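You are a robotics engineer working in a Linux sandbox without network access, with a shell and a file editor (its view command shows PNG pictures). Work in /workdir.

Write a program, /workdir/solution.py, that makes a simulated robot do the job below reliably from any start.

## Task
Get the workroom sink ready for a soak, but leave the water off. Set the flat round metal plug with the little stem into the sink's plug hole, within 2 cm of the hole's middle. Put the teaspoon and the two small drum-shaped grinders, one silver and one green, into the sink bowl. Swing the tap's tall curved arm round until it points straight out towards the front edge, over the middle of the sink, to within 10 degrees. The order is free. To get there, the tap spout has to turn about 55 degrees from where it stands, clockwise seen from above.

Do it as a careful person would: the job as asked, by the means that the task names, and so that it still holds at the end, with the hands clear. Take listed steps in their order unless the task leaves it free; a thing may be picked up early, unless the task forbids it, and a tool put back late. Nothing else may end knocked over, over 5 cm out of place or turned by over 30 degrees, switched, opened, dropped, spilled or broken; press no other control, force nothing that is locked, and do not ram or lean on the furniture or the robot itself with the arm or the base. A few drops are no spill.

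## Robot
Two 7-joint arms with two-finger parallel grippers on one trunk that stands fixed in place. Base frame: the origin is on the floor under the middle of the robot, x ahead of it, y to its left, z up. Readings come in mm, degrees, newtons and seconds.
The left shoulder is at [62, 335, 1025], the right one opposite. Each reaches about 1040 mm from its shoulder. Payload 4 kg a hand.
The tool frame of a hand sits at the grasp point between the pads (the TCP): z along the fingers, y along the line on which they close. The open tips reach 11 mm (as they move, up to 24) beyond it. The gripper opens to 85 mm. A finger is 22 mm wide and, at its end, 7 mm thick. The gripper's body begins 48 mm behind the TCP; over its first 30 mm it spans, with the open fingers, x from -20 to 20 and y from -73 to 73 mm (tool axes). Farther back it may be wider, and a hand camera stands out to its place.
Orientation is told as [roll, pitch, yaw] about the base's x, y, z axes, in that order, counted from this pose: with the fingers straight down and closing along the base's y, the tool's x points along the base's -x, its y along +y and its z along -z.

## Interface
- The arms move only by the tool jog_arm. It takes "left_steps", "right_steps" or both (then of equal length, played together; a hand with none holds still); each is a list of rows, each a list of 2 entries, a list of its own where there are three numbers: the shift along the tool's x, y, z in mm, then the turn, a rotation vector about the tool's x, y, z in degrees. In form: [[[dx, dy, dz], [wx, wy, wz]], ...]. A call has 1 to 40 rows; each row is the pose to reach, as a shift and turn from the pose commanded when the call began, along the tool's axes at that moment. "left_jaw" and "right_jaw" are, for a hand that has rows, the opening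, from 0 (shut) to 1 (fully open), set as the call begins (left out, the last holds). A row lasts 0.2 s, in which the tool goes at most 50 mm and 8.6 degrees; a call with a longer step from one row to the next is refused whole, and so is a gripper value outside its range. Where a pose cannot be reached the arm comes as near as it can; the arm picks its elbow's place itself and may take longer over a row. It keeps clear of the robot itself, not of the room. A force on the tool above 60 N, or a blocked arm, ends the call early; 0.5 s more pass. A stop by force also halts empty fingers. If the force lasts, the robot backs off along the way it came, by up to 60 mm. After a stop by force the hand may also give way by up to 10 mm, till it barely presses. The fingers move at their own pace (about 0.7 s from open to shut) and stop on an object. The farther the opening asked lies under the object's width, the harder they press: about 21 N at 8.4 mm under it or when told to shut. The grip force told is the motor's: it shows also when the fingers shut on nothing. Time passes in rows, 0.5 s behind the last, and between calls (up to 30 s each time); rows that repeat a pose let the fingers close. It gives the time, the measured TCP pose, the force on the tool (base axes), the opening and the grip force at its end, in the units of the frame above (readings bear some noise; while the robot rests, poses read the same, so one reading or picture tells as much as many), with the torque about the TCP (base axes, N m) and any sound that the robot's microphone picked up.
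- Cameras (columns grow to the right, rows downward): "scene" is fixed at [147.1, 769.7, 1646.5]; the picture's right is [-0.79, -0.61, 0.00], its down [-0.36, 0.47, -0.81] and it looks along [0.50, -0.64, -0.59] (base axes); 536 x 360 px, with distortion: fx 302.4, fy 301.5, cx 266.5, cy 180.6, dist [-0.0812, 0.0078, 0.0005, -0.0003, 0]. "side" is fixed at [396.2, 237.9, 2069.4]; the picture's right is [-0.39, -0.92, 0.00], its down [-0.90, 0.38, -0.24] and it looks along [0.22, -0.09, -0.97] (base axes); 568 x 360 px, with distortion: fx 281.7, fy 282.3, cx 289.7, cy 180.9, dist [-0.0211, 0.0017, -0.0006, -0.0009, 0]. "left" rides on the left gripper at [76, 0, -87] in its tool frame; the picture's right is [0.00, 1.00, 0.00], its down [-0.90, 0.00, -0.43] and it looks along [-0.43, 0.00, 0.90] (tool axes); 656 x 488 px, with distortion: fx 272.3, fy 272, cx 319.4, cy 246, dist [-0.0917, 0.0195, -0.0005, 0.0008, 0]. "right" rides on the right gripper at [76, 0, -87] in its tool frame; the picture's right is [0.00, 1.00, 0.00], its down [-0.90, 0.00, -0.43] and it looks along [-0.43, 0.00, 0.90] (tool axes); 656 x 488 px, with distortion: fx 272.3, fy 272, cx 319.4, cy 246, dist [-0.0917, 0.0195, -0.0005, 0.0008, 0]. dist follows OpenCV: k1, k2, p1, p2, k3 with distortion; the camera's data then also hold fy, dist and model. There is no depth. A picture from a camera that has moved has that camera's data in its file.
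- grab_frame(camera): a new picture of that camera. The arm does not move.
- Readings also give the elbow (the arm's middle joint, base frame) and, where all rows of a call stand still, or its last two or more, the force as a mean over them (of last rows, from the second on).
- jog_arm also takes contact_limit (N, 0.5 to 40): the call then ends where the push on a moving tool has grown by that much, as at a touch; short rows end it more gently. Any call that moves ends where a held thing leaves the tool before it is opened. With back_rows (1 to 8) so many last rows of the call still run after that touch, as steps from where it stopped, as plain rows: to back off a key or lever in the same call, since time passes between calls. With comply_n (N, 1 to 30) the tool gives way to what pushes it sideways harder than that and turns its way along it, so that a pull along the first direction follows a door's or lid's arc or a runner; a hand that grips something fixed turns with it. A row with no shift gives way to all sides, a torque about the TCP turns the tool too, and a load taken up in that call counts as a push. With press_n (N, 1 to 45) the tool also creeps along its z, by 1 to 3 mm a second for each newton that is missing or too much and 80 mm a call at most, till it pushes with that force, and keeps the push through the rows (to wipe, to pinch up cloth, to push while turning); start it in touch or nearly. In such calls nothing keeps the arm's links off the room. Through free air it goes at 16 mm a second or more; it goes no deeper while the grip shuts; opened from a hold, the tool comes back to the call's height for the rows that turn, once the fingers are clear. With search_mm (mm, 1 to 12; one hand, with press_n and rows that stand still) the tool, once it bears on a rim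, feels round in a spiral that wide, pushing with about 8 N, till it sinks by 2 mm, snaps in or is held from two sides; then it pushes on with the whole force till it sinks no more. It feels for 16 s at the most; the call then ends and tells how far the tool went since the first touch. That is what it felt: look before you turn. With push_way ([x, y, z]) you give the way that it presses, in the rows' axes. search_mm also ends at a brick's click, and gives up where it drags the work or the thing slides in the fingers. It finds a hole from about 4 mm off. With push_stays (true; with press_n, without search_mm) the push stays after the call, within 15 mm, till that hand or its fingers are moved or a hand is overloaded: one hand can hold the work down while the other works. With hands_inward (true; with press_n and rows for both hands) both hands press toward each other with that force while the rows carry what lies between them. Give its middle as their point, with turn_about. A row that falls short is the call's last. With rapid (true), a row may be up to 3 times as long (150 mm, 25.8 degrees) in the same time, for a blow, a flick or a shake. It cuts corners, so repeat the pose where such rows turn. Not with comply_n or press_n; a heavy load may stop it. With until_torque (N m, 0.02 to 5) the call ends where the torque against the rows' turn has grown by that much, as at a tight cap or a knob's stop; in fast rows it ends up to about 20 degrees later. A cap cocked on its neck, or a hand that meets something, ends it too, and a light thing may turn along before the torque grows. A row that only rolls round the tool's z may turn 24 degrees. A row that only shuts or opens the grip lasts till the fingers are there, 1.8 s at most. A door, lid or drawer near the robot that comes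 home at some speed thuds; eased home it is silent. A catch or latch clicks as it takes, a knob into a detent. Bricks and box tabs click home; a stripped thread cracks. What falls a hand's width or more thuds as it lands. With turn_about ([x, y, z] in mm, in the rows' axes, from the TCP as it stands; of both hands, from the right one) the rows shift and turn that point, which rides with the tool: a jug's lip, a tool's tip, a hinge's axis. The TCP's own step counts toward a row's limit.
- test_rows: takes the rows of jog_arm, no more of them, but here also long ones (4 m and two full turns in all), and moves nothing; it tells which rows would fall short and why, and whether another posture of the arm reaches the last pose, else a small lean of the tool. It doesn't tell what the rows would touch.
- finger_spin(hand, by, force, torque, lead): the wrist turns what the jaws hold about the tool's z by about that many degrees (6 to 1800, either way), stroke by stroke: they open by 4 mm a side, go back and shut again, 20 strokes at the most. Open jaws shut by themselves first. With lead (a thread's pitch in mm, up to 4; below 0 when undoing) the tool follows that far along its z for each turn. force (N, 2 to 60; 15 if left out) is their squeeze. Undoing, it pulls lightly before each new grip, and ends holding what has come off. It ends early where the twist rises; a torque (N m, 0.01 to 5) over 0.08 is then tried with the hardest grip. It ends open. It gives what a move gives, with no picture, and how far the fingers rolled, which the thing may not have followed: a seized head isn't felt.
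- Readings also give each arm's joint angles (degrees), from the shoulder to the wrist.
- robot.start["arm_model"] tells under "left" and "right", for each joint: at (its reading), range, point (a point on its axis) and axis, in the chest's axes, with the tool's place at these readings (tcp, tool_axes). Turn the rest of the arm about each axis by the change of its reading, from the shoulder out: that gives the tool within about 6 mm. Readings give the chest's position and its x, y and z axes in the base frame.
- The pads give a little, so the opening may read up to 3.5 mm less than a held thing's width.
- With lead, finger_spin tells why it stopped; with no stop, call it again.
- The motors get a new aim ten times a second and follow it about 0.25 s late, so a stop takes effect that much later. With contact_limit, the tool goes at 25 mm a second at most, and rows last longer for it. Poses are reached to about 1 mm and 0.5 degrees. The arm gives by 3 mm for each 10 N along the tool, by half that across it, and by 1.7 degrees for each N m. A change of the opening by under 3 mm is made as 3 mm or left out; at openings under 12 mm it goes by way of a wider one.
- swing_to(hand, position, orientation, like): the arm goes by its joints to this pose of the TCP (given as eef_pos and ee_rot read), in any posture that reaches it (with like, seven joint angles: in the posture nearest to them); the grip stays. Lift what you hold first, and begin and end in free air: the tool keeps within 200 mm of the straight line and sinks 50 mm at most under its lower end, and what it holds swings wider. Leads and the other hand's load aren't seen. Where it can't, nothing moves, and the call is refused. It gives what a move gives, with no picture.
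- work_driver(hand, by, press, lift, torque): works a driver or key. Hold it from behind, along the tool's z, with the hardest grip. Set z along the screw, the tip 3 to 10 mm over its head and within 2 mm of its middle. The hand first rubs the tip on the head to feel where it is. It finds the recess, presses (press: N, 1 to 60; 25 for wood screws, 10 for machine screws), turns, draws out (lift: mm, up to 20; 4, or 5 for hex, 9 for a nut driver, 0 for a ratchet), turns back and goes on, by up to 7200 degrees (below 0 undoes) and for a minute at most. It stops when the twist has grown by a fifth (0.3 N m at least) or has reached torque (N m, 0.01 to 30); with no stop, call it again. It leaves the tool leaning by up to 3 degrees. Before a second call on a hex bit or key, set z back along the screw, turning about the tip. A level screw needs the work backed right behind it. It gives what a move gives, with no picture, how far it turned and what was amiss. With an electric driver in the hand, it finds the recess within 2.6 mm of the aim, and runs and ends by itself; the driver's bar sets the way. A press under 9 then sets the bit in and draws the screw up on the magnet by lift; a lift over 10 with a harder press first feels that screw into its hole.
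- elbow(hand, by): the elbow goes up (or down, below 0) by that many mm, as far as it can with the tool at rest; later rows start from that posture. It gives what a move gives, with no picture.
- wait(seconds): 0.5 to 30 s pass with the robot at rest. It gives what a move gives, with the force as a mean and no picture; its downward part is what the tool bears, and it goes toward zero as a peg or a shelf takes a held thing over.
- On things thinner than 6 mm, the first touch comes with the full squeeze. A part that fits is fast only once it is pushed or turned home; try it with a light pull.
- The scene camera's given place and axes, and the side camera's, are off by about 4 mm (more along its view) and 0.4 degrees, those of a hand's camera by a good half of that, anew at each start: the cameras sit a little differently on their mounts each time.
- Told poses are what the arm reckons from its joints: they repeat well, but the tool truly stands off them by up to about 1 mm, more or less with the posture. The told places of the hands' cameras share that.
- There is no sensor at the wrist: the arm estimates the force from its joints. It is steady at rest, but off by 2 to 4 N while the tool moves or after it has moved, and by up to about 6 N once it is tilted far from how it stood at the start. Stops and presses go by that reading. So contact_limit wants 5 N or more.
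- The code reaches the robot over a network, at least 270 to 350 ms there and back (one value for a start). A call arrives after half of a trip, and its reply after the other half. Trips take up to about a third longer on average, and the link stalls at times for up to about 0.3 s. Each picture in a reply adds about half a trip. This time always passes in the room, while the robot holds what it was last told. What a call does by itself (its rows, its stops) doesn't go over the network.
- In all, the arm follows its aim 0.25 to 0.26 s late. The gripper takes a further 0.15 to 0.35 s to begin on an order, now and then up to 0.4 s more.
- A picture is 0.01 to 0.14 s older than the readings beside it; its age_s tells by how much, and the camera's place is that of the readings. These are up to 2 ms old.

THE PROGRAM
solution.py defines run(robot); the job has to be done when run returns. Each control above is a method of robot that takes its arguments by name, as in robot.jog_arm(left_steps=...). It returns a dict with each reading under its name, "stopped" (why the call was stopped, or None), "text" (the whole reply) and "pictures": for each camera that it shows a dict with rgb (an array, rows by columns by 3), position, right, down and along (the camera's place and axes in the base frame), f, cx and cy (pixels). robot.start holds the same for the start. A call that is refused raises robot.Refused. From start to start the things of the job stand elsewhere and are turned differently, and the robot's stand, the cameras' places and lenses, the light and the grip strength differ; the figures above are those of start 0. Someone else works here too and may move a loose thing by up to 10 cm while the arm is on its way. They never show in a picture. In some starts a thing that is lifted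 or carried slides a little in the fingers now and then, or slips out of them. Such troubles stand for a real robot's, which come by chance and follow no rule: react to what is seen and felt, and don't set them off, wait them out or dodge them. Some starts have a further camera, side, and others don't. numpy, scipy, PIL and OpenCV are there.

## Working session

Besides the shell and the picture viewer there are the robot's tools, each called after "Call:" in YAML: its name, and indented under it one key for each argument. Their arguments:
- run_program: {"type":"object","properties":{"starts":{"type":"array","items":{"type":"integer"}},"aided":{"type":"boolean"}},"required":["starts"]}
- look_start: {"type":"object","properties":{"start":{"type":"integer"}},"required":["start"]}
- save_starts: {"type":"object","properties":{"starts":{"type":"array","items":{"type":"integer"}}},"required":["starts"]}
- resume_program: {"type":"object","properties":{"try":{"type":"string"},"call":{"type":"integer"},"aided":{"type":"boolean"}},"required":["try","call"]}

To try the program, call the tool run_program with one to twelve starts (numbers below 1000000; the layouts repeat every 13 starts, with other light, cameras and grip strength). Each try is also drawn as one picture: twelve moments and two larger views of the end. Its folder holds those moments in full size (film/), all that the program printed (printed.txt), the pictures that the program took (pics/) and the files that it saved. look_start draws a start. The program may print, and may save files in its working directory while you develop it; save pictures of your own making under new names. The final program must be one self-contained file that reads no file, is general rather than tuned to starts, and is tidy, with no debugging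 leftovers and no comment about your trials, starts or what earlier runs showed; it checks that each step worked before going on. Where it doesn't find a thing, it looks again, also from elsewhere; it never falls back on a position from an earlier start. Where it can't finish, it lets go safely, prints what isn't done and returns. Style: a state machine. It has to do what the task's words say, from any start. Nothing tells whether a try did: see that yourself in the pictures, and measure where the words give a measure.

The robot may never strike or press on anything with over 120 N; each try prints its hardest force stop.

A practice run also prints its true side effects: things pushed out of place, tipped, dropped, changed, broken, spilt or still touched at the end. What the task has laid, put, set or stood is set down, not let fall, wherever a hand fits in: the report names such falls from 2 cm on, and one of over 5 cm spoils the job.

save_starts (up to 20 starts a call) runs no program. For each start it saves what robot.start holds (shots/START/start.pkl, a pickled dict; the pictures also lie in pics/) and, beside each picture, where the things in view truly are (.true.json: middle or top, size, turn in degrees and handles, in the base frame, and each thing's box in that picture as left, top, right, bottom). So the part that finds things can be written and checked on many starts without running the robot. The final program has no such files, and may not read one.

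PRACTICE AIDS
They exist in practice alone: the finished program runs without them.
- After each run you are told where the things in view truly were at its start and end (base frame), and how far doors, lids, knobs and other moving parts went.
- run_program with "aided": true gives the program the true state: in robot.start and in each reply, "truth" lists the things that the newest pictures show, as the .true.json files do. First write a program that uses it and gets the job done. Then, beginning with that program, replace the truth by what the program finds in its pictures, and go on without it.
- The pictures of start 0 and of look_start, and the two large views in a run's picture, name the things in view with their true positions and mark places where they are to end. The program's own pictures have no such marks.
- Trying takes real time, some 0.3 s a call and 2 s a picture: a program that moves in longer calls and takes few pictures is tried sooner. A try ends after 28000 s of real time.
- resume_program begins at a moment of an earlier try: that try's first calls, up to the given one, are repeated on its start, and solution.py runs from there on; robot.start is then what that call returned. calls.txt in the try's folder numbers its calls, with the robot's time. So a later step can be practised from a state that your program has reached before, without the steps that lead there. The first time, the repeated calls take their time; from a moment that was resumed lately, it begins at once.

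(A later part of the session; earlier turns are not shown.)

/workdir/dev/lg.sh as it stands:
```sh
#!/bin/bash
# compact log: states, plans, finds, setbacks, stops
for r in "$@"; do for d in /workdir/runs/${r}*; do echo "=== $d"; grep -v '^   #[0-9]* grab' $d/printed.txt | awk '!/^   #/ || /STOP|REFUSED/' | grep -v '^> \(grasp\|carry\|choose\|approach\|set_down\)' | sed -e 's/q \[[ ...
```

View /tmp/v.png

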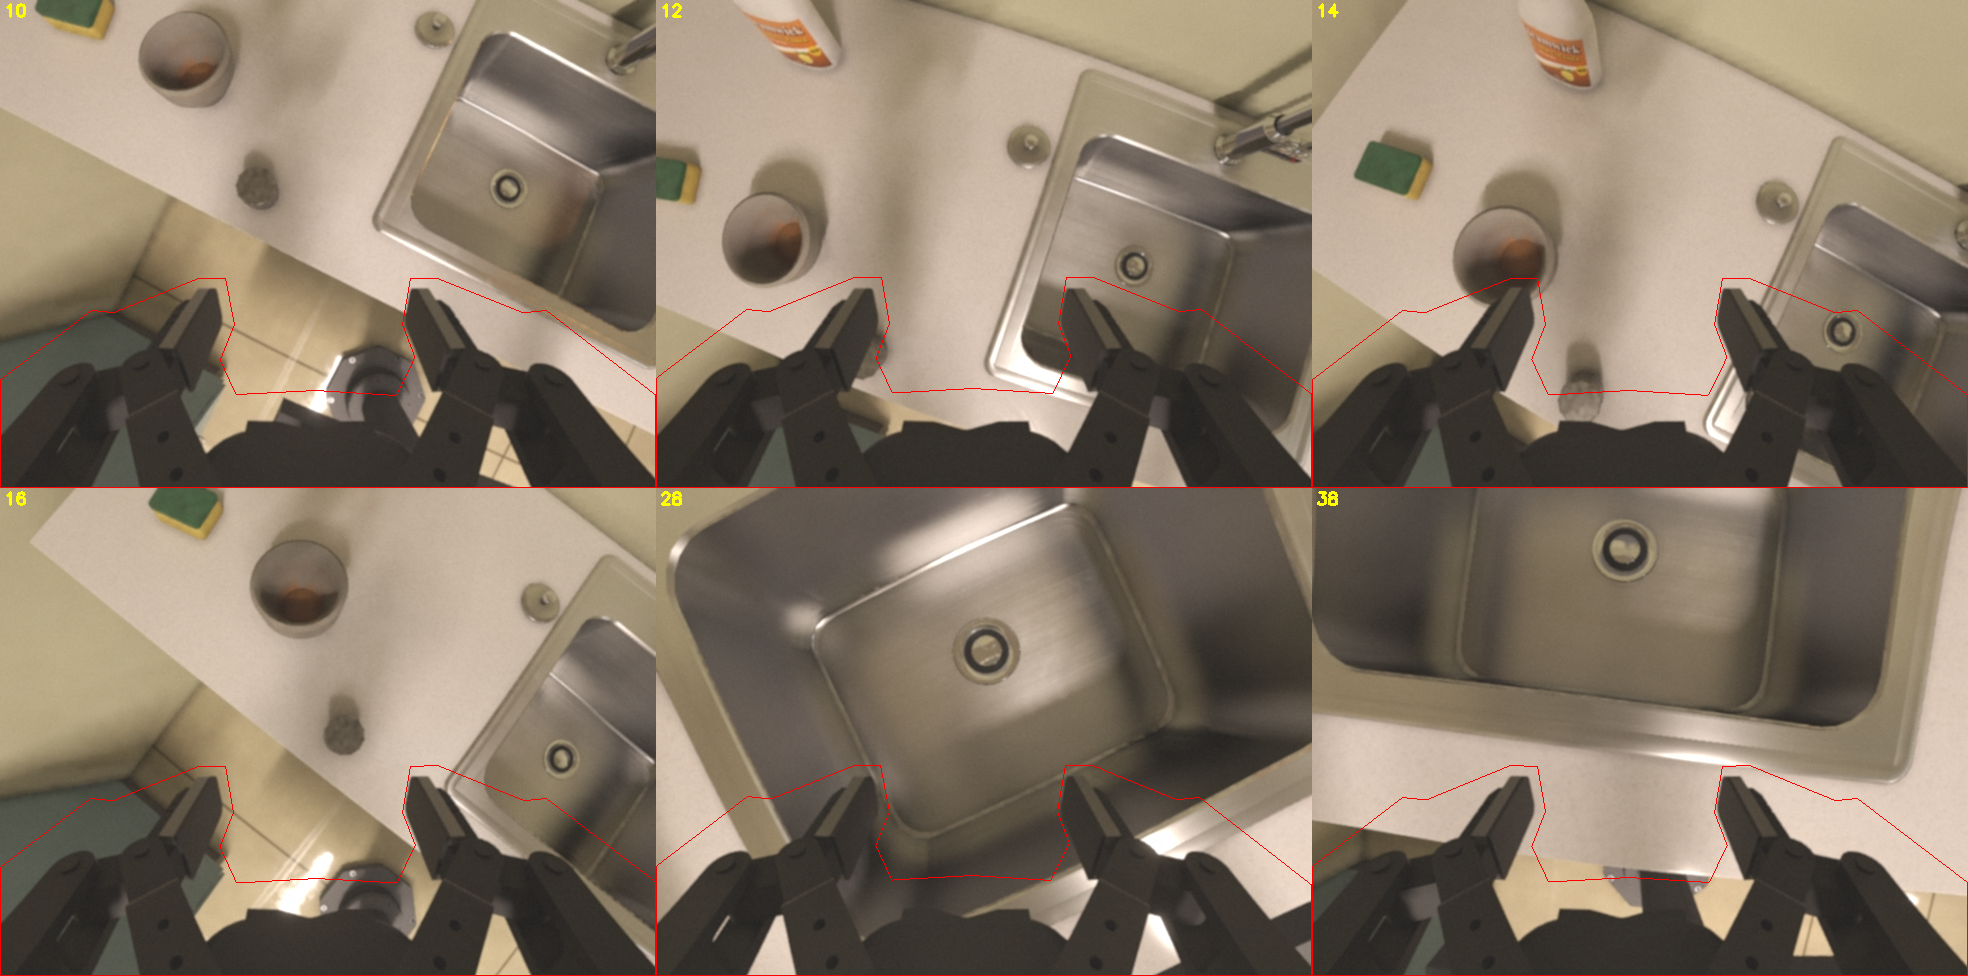

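```bash
cd /workdir && dev/lg.sh 008_start12 | sed -n 68,90p | cut -c1-150; dev/lg.sh 008_start13 | cut -c1-170 | tail -n +58 | head -60; grep -n "" runs/008_start13/printed.txt | sed -n '/approach silver/,/search silver/p' | cut -c1-230
```

```text
   #126 t269 jog_arm l n=10 sag 19 mit=7.00 pose [63.8, 102.4, 766.2, -19.9, 32.2] F [0.0, 1.1, 1.1] w 6.5 g 41 STOP  10 (left hand): the force on the
      find ['SPOON'] n 1 z 740.0 score 0.52 at (67.2+102.8j) off (-2.8+2.8j) turn 338.3
> search plug
      find ['PLUG'] n 2 z 910.0 score 0.00 at (-174.9+170j) off (-190+180j) turn 0.0
      find ['PLUG'] n 2 z 740.0 score 0.20 at (22.4+8.8j) off (7.3+18.8j) turn 0.0
      find ['PLUG'] n 2 z 910.0 score 0.04 at (248+185.8j) off (168+185.8j) turn 0.0
      find ['PLUG'] n 2 z 740.0 score 0.13 at (16-1j) off (-64-1j) turn 0.0
      find ['PLUG'] n 2 z 910.0 score 0.01 at (-294-4j) off (-144-4j) turn 0.0
      find ['PLUG'] n 2 z 740.0 score 0.29 at (15-10j) off (165-10j) turn 0.0
      find ['PLUG'] n 2 z 910.0 score 0.09 at (210-498j) off (130-98j) turn 0.0
      find ['PLUG'] n 2 z 740.0 score -0.00 at (-175-655j) off (-255-255j) turn 0.0
      find ['PLUG'] n 2 z 910.0 score 0.44 at (115.9+310j) off (35.9-90j) turn 0.0
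      find ['PLUG'] n 2 z 740.0 score -0.00 at (-175+145j) off (-255-255j) turn 0.0
   plan plug cost 140.8 left [107.0, 312.0, 945.0, -11.0, 40.0] [21.0, -4.0, 775.0, 23.0, 40.0] 740.0 cpu 0.5
      find ['PLUG'] n 1 z 910.0 score 0.61 at (116.7+308.5j) off (0.8-1.5j) turn 0.0
   #162 t344 jog_arm l n=10 sag 10 mit=7.00 pose [21.3, -4.1, 774.9, 22.5, 40.0] F [-2.3, 1.1, -1.5] w 20.9 g 42 STOP  10 (left hand): the force on th
      find ['PLUG'] n 1 z 740.0 score 0.40 at (30.8+3.7j) off (0.8+3.7j) turn 0.0
> check_plug plug
      find ['PLUG'] n 1 z 740.0 score 0.23 at (32.4+4.6j) off (1.5+1j) turn 0.0
> search plug
      find ['PLUG'] n 2 z 910.0 score 0.00 at (210.8-22.3j) off (180-26j) turn 0.0
      find ['PLUG'] n 2 z 740.0 score 0.26 at (30.8+5.7j) off 2j turn 0.0
      find ['PLUG'] n 2 z 910.0 score 0.04 at (248+187.6j) off (168+187.6j) turn 0.0
> recover silver grinder
> search silver grinder
      find ['GRINDER'] n 2 z 910.0 score 0.55 at (-233.3+423.6j) off (-13+47.3j) turn 0.0
      find ['GRINDER'] n 2 z 740.0 score -0.00 at (-467.3+129.2j) off (-247-247j) turn 0.0
   plan silver grinder cost 4.1 left [-234.0, 423.0, 939.0, 10.0, 16.0] [-56.0, 100.0, 769.0, -17.0, 16.0] 740.0 cpu 0.5
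      find ['GRINDER'] n 1 z 910.0 score 0.55 at (-235.1+422.5j) off (-1.8-1.1j) turn 0.0
   #129 t280 jog_arm l n=9 sag 4 mit=7.00 pose [-56.0, 100.3, 769.0, -17.2, 16.0] F [-3.3, -1.1, -0.3] w 52.9 g 26 STOP  9 (left hand): the force on the tool changed by a
      find ['GRINDER'] n 1 z 740.0 score 0.46 at (-52.8+100j) off (2.2+0j) turn 0.0
   plan green grinder cost 5.9 right [58.0, -353.0, 939.0, -1.0, 36.0] [-8.0, -124.0, 769.0, -24.0, 36.0] 740.0 cpu 0.5
      find ['GRINDER'] n 1 z 910.0 score 0.72 at (60.8-354.7j) off (0.2-1.2j) turn 0.0
   #140 t307 jog_arm r n=4 sag 13 pose [58.8, -355.3, 980.6, -0.5, 36.4] F [-1.3, -0.4, -1.6] w 23.2 g 2 STOP  4 (right hand): the held thing left the tool; the commanded
grasp:  4 (right hand): the held thing left the tool; the commanded pose is now the measured one
> recover green grinder
> search green grinder
      find ['GRINDER'] n 2 z 910.0 score 0.65 at (59-356.3j) off (0.2-1.1j) turn 0.0
      find ['GRINDER'] n 2 z 740.0 score -0.00 at (-188.2-602.3j) off (-247-247j) turn 0.0
   plan green grinder cost 5.9 right [56.0, -356.0, 939.0, -1.0, 36.0] [-8.0, -124.0, 769.0, -24.0, 36.0] 740.0 cpu 0.5
      find ['GRINDER'] n 1 z 910.0 score 0.73 at (58.1-357.3j) off (-0.9-0.9j) turn 0.0
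   #155 t342 jog_arm r n=9 sag 0 mit=7.00 pose [-6.7, -123.7, 770.0, -24.0, 36.2] F [-1.9, 0.5, -0.5] w 53.1 g 26 STOP  9 (right hand): the force on the tool changed by a
      find ['GRINDER'] n 1 z 740.0 score 0.59 at (-4.7-127.8j) off (0.3-2.8j) turn 0.0
   plan teaspoon cost 19.4 right [-150.0, -447.0, 938.0, -9.0, 28.0] [-81.0, -57.0, 768.0, 82.0, 28.0] 740.0 cpu 0.4
      find ['SPOON'] n 1 z 910.0 score 0.57 at (-144.6-450.7j) off (-2.1-2.1j) turn 172.1
      find ['SPOON'] n 1 z 740.0 score 0.56 at (-79.6-54.6j) off (0.4-4.6j) turn 260.5
> check_spout teaspoon
      spout (0.532906509698662, 54.0)
> turn_spout teaspoon
> check_spout teaspoon
      spout (0.5071850559335455, 0.0)
> finish teaspoon
Not done: the plug is not seen in its place
169:> approach silver grinder
170:   #107 t232 jog_arm r n=10 sag -1 pose [-490.4, -498.7, 1199.8, -26.7, 20.1] q [-43, -10, -13, 90, -4, 80, 5] F [-1.3, 1.4, -0.2] w 85.1 g 0 
171:   #108 t235 jog_arm l n=8 sag 2 pose [-290.8, 504.0, 1000.9, 20.6, 19.9] q [-5, 18, 24, 98, -12, 46, 11] F [-1.5, -1.3, 0.4] w 85.1 g 0 
172:   #109 grab left
173:      find ['GRINDER'] n 1 z 910.0 score 0.53 at (-270.3+511.1j) off (-1.5-2.2j) turn 0.0
174:> grasp silver grinder
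175:   #110 t237 jog_arm l n=1 sag 3 pose [-285.9, 505.1, 981.2, 20.7, 19.9] q [-6, 20, 23, 99, -13, 43, 12] F [-1.2, -0.7, 1.8] w 85.1 g 0 
176:   #111 t240 jog_arm l n=9 sag 4 mit=7.00 pose [-272.3, 510.1, 939.3, 20.7, 19.9] q [-8, 25, 20, 101, -16, 37, 15] F [-1.9, -1.5, 1.0] w 85.1 g 0 
177:   #112 t242 jog_arm l n=5 sag 4 jaw=0.00 pose [-272.4, 510.2, 939.8, 20.3, 20.0] q [-9, 25, 20, 101, -16, 37, 15] F [-1.7, -0.4, 0.8] w 54.1 g 26 
178:   #113 t244 jog_arm l n=4 sag 3 pose [-272.0, 510.8, 979.3, 20.2, 20.0] q [-7, 22, 22, 97, -14, 43, 12] F [-2.3, -0.1, -0.4] w 54.1 g 26 
179:> carry silver grinder
180:   #114 t247 jog_arm l n=32 sag 3 pose [-220.3, 376.2, 999.9, 7.3, 20.1] q [6, 23, 19, 91, -11, 48, 8] F [-1.8, -0.9, 0.6] w 40.7 g 1 STOP stopped in row 9 (left hand): the held thing left the tool; the commanded pose is now t
181:carry: stopped in row 9 (left hand): the held thing left the tool; the commanded pose is now the measured one
182:> recover silver grinder
183:   #115 t250 jog_arm l n=5 sag 3 jaw=0.76 pose [-219.9, 376.0, 999.8, 7.2, 20.1] q [6, 23, 19, 91, -11, 48, 8] F [-2.2, -1.1, -0.3] w 64.9 g 0 
184:   #116 t251 jog_arm l n=5 sag 2 pose [-243.0, 373.4, 1060.6, 7.2, 20.1] q [7, 17, 20, 87, -8, 56, 5] F [-1.2, -1.7, -0.3] w 64.9 g 0 
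185:   #117 t254 jog_arm l n=5 sag 2 jaw=1.00 pose [-243.0, 373.5, 1060.6, 7.2, 20.1] q [7, 17, 20, 87, -8, 56, 5] F [-1.4, -2.0, 0.1] w 85.1 g 0 
186:> choose 
187:> search silver grinder
196:> approach silver grinder
197:   #122 t261 jog_arm l n=6 sag 3 pose [-252.7, 419.7, 1001.0, 10.4, 15.8] q [4, 22, 24, 90, -14, 54, 12] F [-1.3, -0.8, 0.4] w 85.1 g 0 
198:   #123 grab left
199:      find ['GRINDER'] n 1 z 910.0 score 0.55 at (-235.1+422.5j) off (-1.8-1.1j) turn 0.0
200:> grasp silver grinder
201:   #124 t263 jog_arm l n=1 sag 5 pose [-248.4, 419.9, 982.2, 10.3, 16.0] q [4, 24, 24, 92, -14, 50, 12] F [-1.2, -0.8, 0.4] w 85.1 g 0 
202:   #125 t266 jog_arm l n=10 sag 5 mit=7.00 pose [-236.7, 422.6, 938.3, 10.4, 16.1] q [2, 28, 22, 94, -16, 44, 14] F [-2.1, -1.5, 0.1] w 85.1 g 0 
203:   #126 t268 jog_arm l n=5 sag 5 jaw=0.00 pose [-236.3, 422.2, 939.3, 10.8, 16.2] q [2, 28, 22, 94, -16, 44, 14] F [-1.7, -1.1, 0.6] w 52.9 g 26 
204:   #127 t270 jog_arm l n=4 sag 5 pose [-236.3, 422.5, 979.0, 10.8, 16.2] q [3, 26, 23, 90, -14, 50, 12] F [-0.1, -1.5, -0.9] w 52.9 g 26 
205:> carry silver grinder
206:   #128 t277 jog_arm l n=29 sag 3 pose [-56.7, 100.3, 807.8, -17.6, 15.9] q [20, 63, 14, 49, -16, 54, 8] F [-3.1, -0.5, -1.1] w 52.9 g 25 
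207:> set_down silver grinder
208:   #129 t280 jog_arm l n=9 sag 4 mit=7.00 pose [-56.0, 100.3, 769.0, -17.2, 16.0] q [20, 66, 14, 50, -16, 50, 8] F [-3.3, -1.1, -0.3] w 52.9 g 26 STOP stopped in row 9 (left hand): the force on the tool changed by as much as w
209:   #130 t282 jog_arm l n=5 sag 3 jaw=0.90 pose [-56.8, 99.8, 769.1, -17.2, 16.0] q [20, 65, 14, 50, -16, 50, 8] F [-1.6, -1.2, -0.4] w 77.3 g 0 
210:   #131 t284 jog_arm l n=5 sag 3 pose [-74.2, 105.1, 831.6, -17.2, 15.9] q [21, 58, 14, 54, -15, 53, 8] F [-2.0, -1.6, -0.4] w 77.3 g 0 
211:   #132 t286 jog_arm l n=5 sag 4 jaw=1.00 pose [-74.0, 105.0, 831.5, -17.2, 15.9] q [21, 58, 14, 54, -15, 53, 8] F [-2.0, -1.5, -0.4] w 85.1 g 0 
212:   #133 grab left
213:      find ['GRINDER'] n 1 z 740.0 score 0.46 at (-52.8+100j) off (2.2+0j) turn 0.0
214:> choose 
215:   plan green grinder cost 5.9 right [58.0, -353.0, 939.0, -1.0, 36.0] [-8.0, -124.0, 769.0, -24.0, 36.0] 740.0 cpu 0.5
216:> approach green grinder
217:   #134 t293 jog_arm l n=24 sag 3 pose [-459.8, 459.1, 1199.7, 23.1, 19.8] q [16, -13, 31, 91, 10, 80, -10] F [-1.2, -1.6, 1.1] w 85.1 g 0 
218:   #135 t298 jog_arm r n=17 sag 13 pose [18.3, -353.3, 993.0, -0.5, 36.2] q [-8, 52, -24, 49, 26, 46, -12] F [-1.6, -0.4, -1.8] w 85.1 g 0 
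219:   #136 grab right
220:      find ['GRINDER'] n 1 z 910.0 score 0.72 at (60.8-354.7j) off (0.2-1.2j) turn 0.0
221:> grasp green grinder
222:   #137 t300 jog_arm r n=1 sag 13 pose [31.2, -354.1, 975.2, -0.5, 35.8] q [-7, 55, -23, 46, 26, 47, -11] F [-0.4, 0.7, -1.3] w 85.1 g 0 
223:   #138 t303 jog_arm r n=9 sag 13 mit=7.00 pose [58.3, -355.2, 939.1, -0.5, 36.1] q [-6, 61, -23, 39, 26, 46, -10] F [-0.5, -0.9, -1.9] w 85.1 g 0 
224:   #139 t305 jog_arm r n=5 sag 13 jaw=0.00 pose [58.5, -355.2, 940.1, -0.6, 36.2] q [-6, 61, -23, 40, 26, 46, -10] F [0.4, -1.1, 0.3] w 53.6 g 25 
225:   #140 t307 jog_arm r n=4 sag 13 pose [58.8, -355.3, 980.6, -0.5, 36.4] q [-5, 60, -23, 34, 25, 52, -8] F [-1.3, -0.4, -1.6] w 23.2 g 2 STOP stopped in row 4 (right hand): the held thing left the tool; the commanded pose is n
226:grasp: stopped in row 4 (right hand): the held thing left the tool; the commanded pose is now the measured one
227:> recover green grinder
228:   #141 t310 jog_arm r n=5 sag 13 jaw=0.56 pose [58.6, -355.3, 980.8, -0.5, 36.2] q [-5, 60, -23, 34, 25, 52, -8] F [-1.0, -0.7, -1.8] w 47.6 g 0 
229:   #142 t312 jog_arm r n=5 sag 11 pose [20.8, -354.8, 1033.0, -0.5, 36.2] q [-7, 51, -23, 43, 24, 52, -9] F [-0.2, 0.3, -1.5] w 47.6 g 0 
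230:   #143 t315 jog_arm r n=5 sag 12 jaw=1.00 pose [21.4, -353.9, 1032.6, -0.5, 36.2] q [-7, 52, -23, 43, 24, 52, -9] F [-0.2, 0.2, -0.9] w 85.1 g 0 
231:> choose 
232:> search green grinder
233:   #144 t317 jog_arm r n=4 sag 4 pose [-63.1, -285.0, 1113.6, -18.6, 32.3] q [8, 41, -13, 44, 26, 69, -36] F [0.4, 0.6, -1.2] w 85.1 g 0 
234:   #145 grab right
235:   #146 t319 jog_arm r n=6 sag 19 pose [-62.5, -423.1, 1113.6, 17.3, 31.8] q [-22, 45, -33, 40, 12, 69, 21] F [-1.2, 0.5, -0.1] w 85.1 g 0 
236:   #147 grab right
237:      find ['GRINDER'] n 2 z 910.0 score 0.65 at (59-356.3j) off (0.2-1.1j) turn 0.0
238:      find ['GRINDER'] n 2 z 740.0 score -0.00 at (-188.2-602.3j) off (-247-247j) turn 0.0
239:> choose 
240:   plan green grinder cost 5.9 right [56.0, -356.0, 939.0, -1.0, 36.0] [-8.0, -124.0, 769.0, -24.0, 36.0] 740.0 cpu 0.5
241:> approach green grinder
242:   #148 t323 jog_arm r n=5 sag 10 pose [18.4, -357.0, 991.4, -0.6, 36.2] q [-7, 52, -20, 50, 21, 45, -10] F [-0.4, 1.5, -2.8] w 85.1 g 0 
243:   #149 grab right
244:      find ['GRINDER'] n 1 z 910.0 score 0.73 at (58.1-357.3j) off (-0.9-0.9j) turn 0.0
245:> grasp green grinder
246:   #150 t325 jog_arm r n=1 sag 10 pose [28.2, -357.2, 975.3, -1.0, 35.9] q [-6, 54, -19, 47, 22, 45, -10] F [0.2, -0.1, -1.8] w 85.1 g 0 
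247:   #151 t328 jog_arm r n=9 sag 10 mit=7.00 pose [55.3, -356.6, 939.5, -0.7, 36.0] q [-5, 60, -19, 41, 21, 45, -8] F [-1.6, 0.4, -2.7] w 85.1 g 0 
248:   #152 t330 jog_arm r n=5 sag 10 jaw=0.00 pose [55.4, -356.6, 939.8, -0.6, 36.1] q [-5, 60, -19, 41, 21, 45, -8] F [-1.2, 0.9, -0.4] w 53.1 g 25 
249:   #153 t332 jog_arm r n=4 sag 10 pose [55.7, -357.1, 980.6, -0.6, 36.1] q [-5, 59, -19, 35, 20, 52, -7] F [-0.9, 0.6, -3.7] w 53.1 g 26 
250:> carry green grinder
251:   #154 t339 jog_arm r n=26 sag 1 pose [-8.5, -122.4, 807.2, -24.7, 35.9] q [28, 70, 5, 41, 30, 49, -67] F [-0.8, 0.5, -2.6] w 53.1 g 25 
252:> set_down green grinder
253:   #155 t342 jog_arm r n=9 sag 0 mit=7.00 pose [-6.7, -123.7, 770.0, -24.0, 36.2] q [28, 72, 4, 42, 33, 45, -70] F [-1.9, 0.5, -0.5] w 53.1 g 26 STOP stopped in row 9 (right hand): the force on the tool changed by as much as w
254:   #156 t345 jog_arm r n=5 sag -0 jaw=0.91 pose [-7.4, -123.9, 770.1, -24.1, 36.2] q [28, 72, 4, 43, 33, 45, -70] F [-1.4, 0.8, -1.0] w 77.3 g 0 
255:   #157 t346 jog_arm r n=5 sag 1 pose [-42.6, -108.1, 822.9, -24.0, 36.0] q [31, 64, 5, 51, 33, 46, -72] F [0.6, -1.0, -3.6] w 77.3 g 0 
256:   #158 t349 jog_arm r n=5 sag 2 jaw=1.00 pose [-42.5, -108.1, 822.6, -24.1, 35.9] q [31, 64, 5, 51, 33, 46, -71] F [0.2, -0.7, -3.5] w 85.1 g 0 
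257:   #159 grab right
258:      find ['GRINDER'] n 1 z 740.0 score 0.59 at (-4.7-127.8j) off (0.3-2.8j) turn 0.0
259:> choose 
260:   plan teaspoon cost 19.4 right [-150.0, -447.0, 938.0, -9.0, 28.0] [-81.0, -57.0, 768.0, 82.0, 28.0] 740.0 cpu 0.4
261:> approach teaspoon
262:   #160 t354 jog_arm r n=18 sag 6 pose [-181.2, -441.8, 995.0, -9.1, 28.2] q [-21, 29, -20, 87, 17, 38, -13] F [0.6, 0.4, -2.7] w 85.1 g 0 
263:   #161 grab right
264:      find ['SPOON'] n 1 z 910.0 score 0.57 at (-144.6-450.7j) off (-2.1-2.1j) turn 172.1
265:> grasp teaspoon
266:   #162 t359 jog_arm r n=5 sag 6 jaw=0.54 pose [-181.1, -441.6, 994.9, -9.1, 28.2] q [-21, 29, -20, 87, 17, 38, -13] F [0.5, 0.7, -2.8] w 46.5 g 0 
267:   #163 t360 jog_arm r n=1 sag 7 pose [-171.9, -446.9, 978.1, -9.1, 27.9] q [-21, 31, -19, 86, 17, 37, -12] F [-0.2, 1.5, -0.7] w 46.5 g 0 
268:   #164 t363 jog_arm r n=9 sag 6 mit=7.00 pose [-152.9, -450.1, 941.7, -9.1, 28.1] q [-19, 35, -17, 86, 19, 33, -14] F [-1.4, -0.1, -1.1] w 46.5 g 0 
269:   #165 t364 jog_arm r n=3 sag 7 mit=7.00 pose [-151.5, -449.2, 933.1, -9.1, 28.3] q [-18, 36, -16, 86, 19, 31, -14] F [-1.2, -0.7, 2.1] w 46.5 g 0 
270:   #166 t366 jog_arm r n=1 sag 7 pose [-151.3, -449.2, 934.3, -9.2, 28.1] q [-18, 36, -17, 86, 19, 32, -14] F [-0.9, -0.1, -1.1] w 46.5 g 0 
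271:   #167 t368 jog_arm r n=5 sag 6 jaw=0.00 pose [-151.1, -449.7, 935.7, -9.1, 28.2] q [-18, 36, -17, 86, 19, 32, -14] F [-0.3, -0.6, 0.5] w 6.4 g 25 
272:   #168 t370 jog_arm r n=4 sag 7 pose [-151.6, -449.5, 974.2, -9.2, 28.1] q [-20, 34, -20, 83, 19, 38, -14] F [-0.9, -0.9, -1.2] w 6.4 g 25 
273:> carry teaspoon
274:   #169 t377 jog_arm r n=30 sag 36 pose [-81.7, -56.5, 809.8, 82.5, 28.2] q [4, 78, -48, 28, 21, 69, 66] F [-1.8, -0.3, 0.8] w 6.4 g 25 
275:   #170 t380 elbow r n=0 sag 7 pose [-81.5, -56.2, 809.5, 82.6, 28.2] q [11, 73, -9, 29, -20, 70, 77] F [-2.1, 1.5, -0.4] w 6.4 g 25 
276:> set_down teaspoon
277:   #171 t383 jog_arm r n=10 sag 4 mit=7.00 pose [-80.7, -57.0, 765.4, 82.5, 28.0] q [11, 76, -9, 30, -19, 65, 79] F [-1.6, 1.2, 3.6] w 6.4 g 25 
278:   #172 t386 jog_arm r n=5 sag 4 jaw=0.36 pose [-80.7, -57.1, 765.5, 82.6, 28.0] q [11, 76, -9, 31, -19, 65, 79] F [-0.7, 0.9, 0.0] w 30.8 g 0 
279:   #173 t388 jog_arm r n=5 sag 7 pose [-85.0, -87.3, 818.1, 82.6, 27.7] q [8, 71, -10, 33, -19, 69, 79] F [-2.0, -0.4, -0.5] w 30.8 g 0 
280:   #174 t391 jog_arm r n=5 sag 7 jaw=1.00 pose [-85.0, -87.4, 818.0, 82.5, 27.7] q [8, 71, -10, 33, -19, 69, 79] F [-1.9, -0.5, -0.4] w 85.1 g 0 
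281:   #175 grab right
282:      find ['SPOON'] n 1 z 740.0 score 0.56 at (-79.6-54.6j) off (0.4-4.6j) turn 260.5
283:> choose 
284:> check_spout teaspoon
285:   #176 t397 jog_arm r n=16 sag 15 pose [-40.5, -133.4, 1258.9, -8.4, 56.8] q [44, 39, 44, 44, -5, 52, -26] F [0.2, -1.3, -1.8] w 85.1 g 0 
286:   #177 grab right
287:   #178 t400 jog_arm r n=7 sag 3 pose [-16.1, -242.5, 1259.3, 31.7, 57.2] q [-3, 37, -3, 41, -34, 56, 43] F [-3.4, 1.7, -2.3] w 85.1 g 0 
288:   #179 grab right
289:      spout (0.532906509698662, 54.0)
290:> turn_spout teaspoon
291:   #180 t404 jog_arm r n=5 sag 3 pose [65.0, -169.1, 1160.4, 13.9, 60.0] q [17, 45, 14, 47, -24, 30, 17] F [-1.8, 0.1, -1.4] w 85.1 g 0 
292:   #181 t408 jog_arm r n=13 sag 5 mit=7.00 pose [119.7, -153.9, 1131.5, 13.4, 59.9] q [16, 57, 16, 27, -23, 38, 11] F [-2.8, 0.0, -2.3] w 85.1 g 0 
293:   #182 t410 jog_arm r n=5 sag 5 jaw=0.00 pose [119.8, -154.8, 1130.5, 13.2, 59.8] q [16, 57, 16, 27, -23, 38, 11] F [-4.0, -0.7, -2.6] w 22.3 g 26 
294:   #183 t419 jog_arm r n=19 sag 18 mit=30.00 pose [40.2, -0.3, 1130.5, 0.2, 60.2] q [43, 58, 45, 31, -12, 42, -29] F [-1.7, -1.0, -0.7] w 22.3 g 26 
295:   #184 t422 jog_arm r n=5 sag 17 jaw=1.00 pose [41.4, -0.1, 1128.6, 0.2, 60.0] q [42, 58, 45, 30, -12, 43, -29] F [-1.1, -0.6, -2.0] w 85.1 g 0 
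296:   #185 t424 jog_arm r n=5 sag 25 pose [-15.3, -0.8, 1161.1, 0.3, 60.0] q [52, 49, 48, 47, -11, 38, -28] F [-1.5, 0.0, -1.0] w 85.1 g 0 
297:> check_spout teaspoon
298:   #186 t426 jog_arm r n=5 sag 13 pose [-131.7, -7.3, 1288.4, 2.5, 51.8] q [55, 36, 46, 38, -8, 64, -22] F [-1.0, 0.5, -1.4] w 85.1 g 0 
299:   #187 grab right
300:   #188 t429 jog_arm r n=7 sag 2 pose [-86.9, -118.5, 1288.8, 42.6, 52.1] q [13, 34, 14, 37, -41, 69, 41] F [-2.1, 1.0, -0.6] w 85.1 g 0 
301:   #189 grab right
302:      spout (0.5071850559335455, 0.0)
303:> finish teaspoon
304:   #190 t435 jog_arm r n=17 sag 4 pose [-490.0, -497.3, 1198.9, -27.0, 19.9] q [20, -14, 32, 92, 11, 80, -12] F [0.1, 0.8, -2.2] w 85.1 g 0 
305:Not done: the plug is not seen in its place
```

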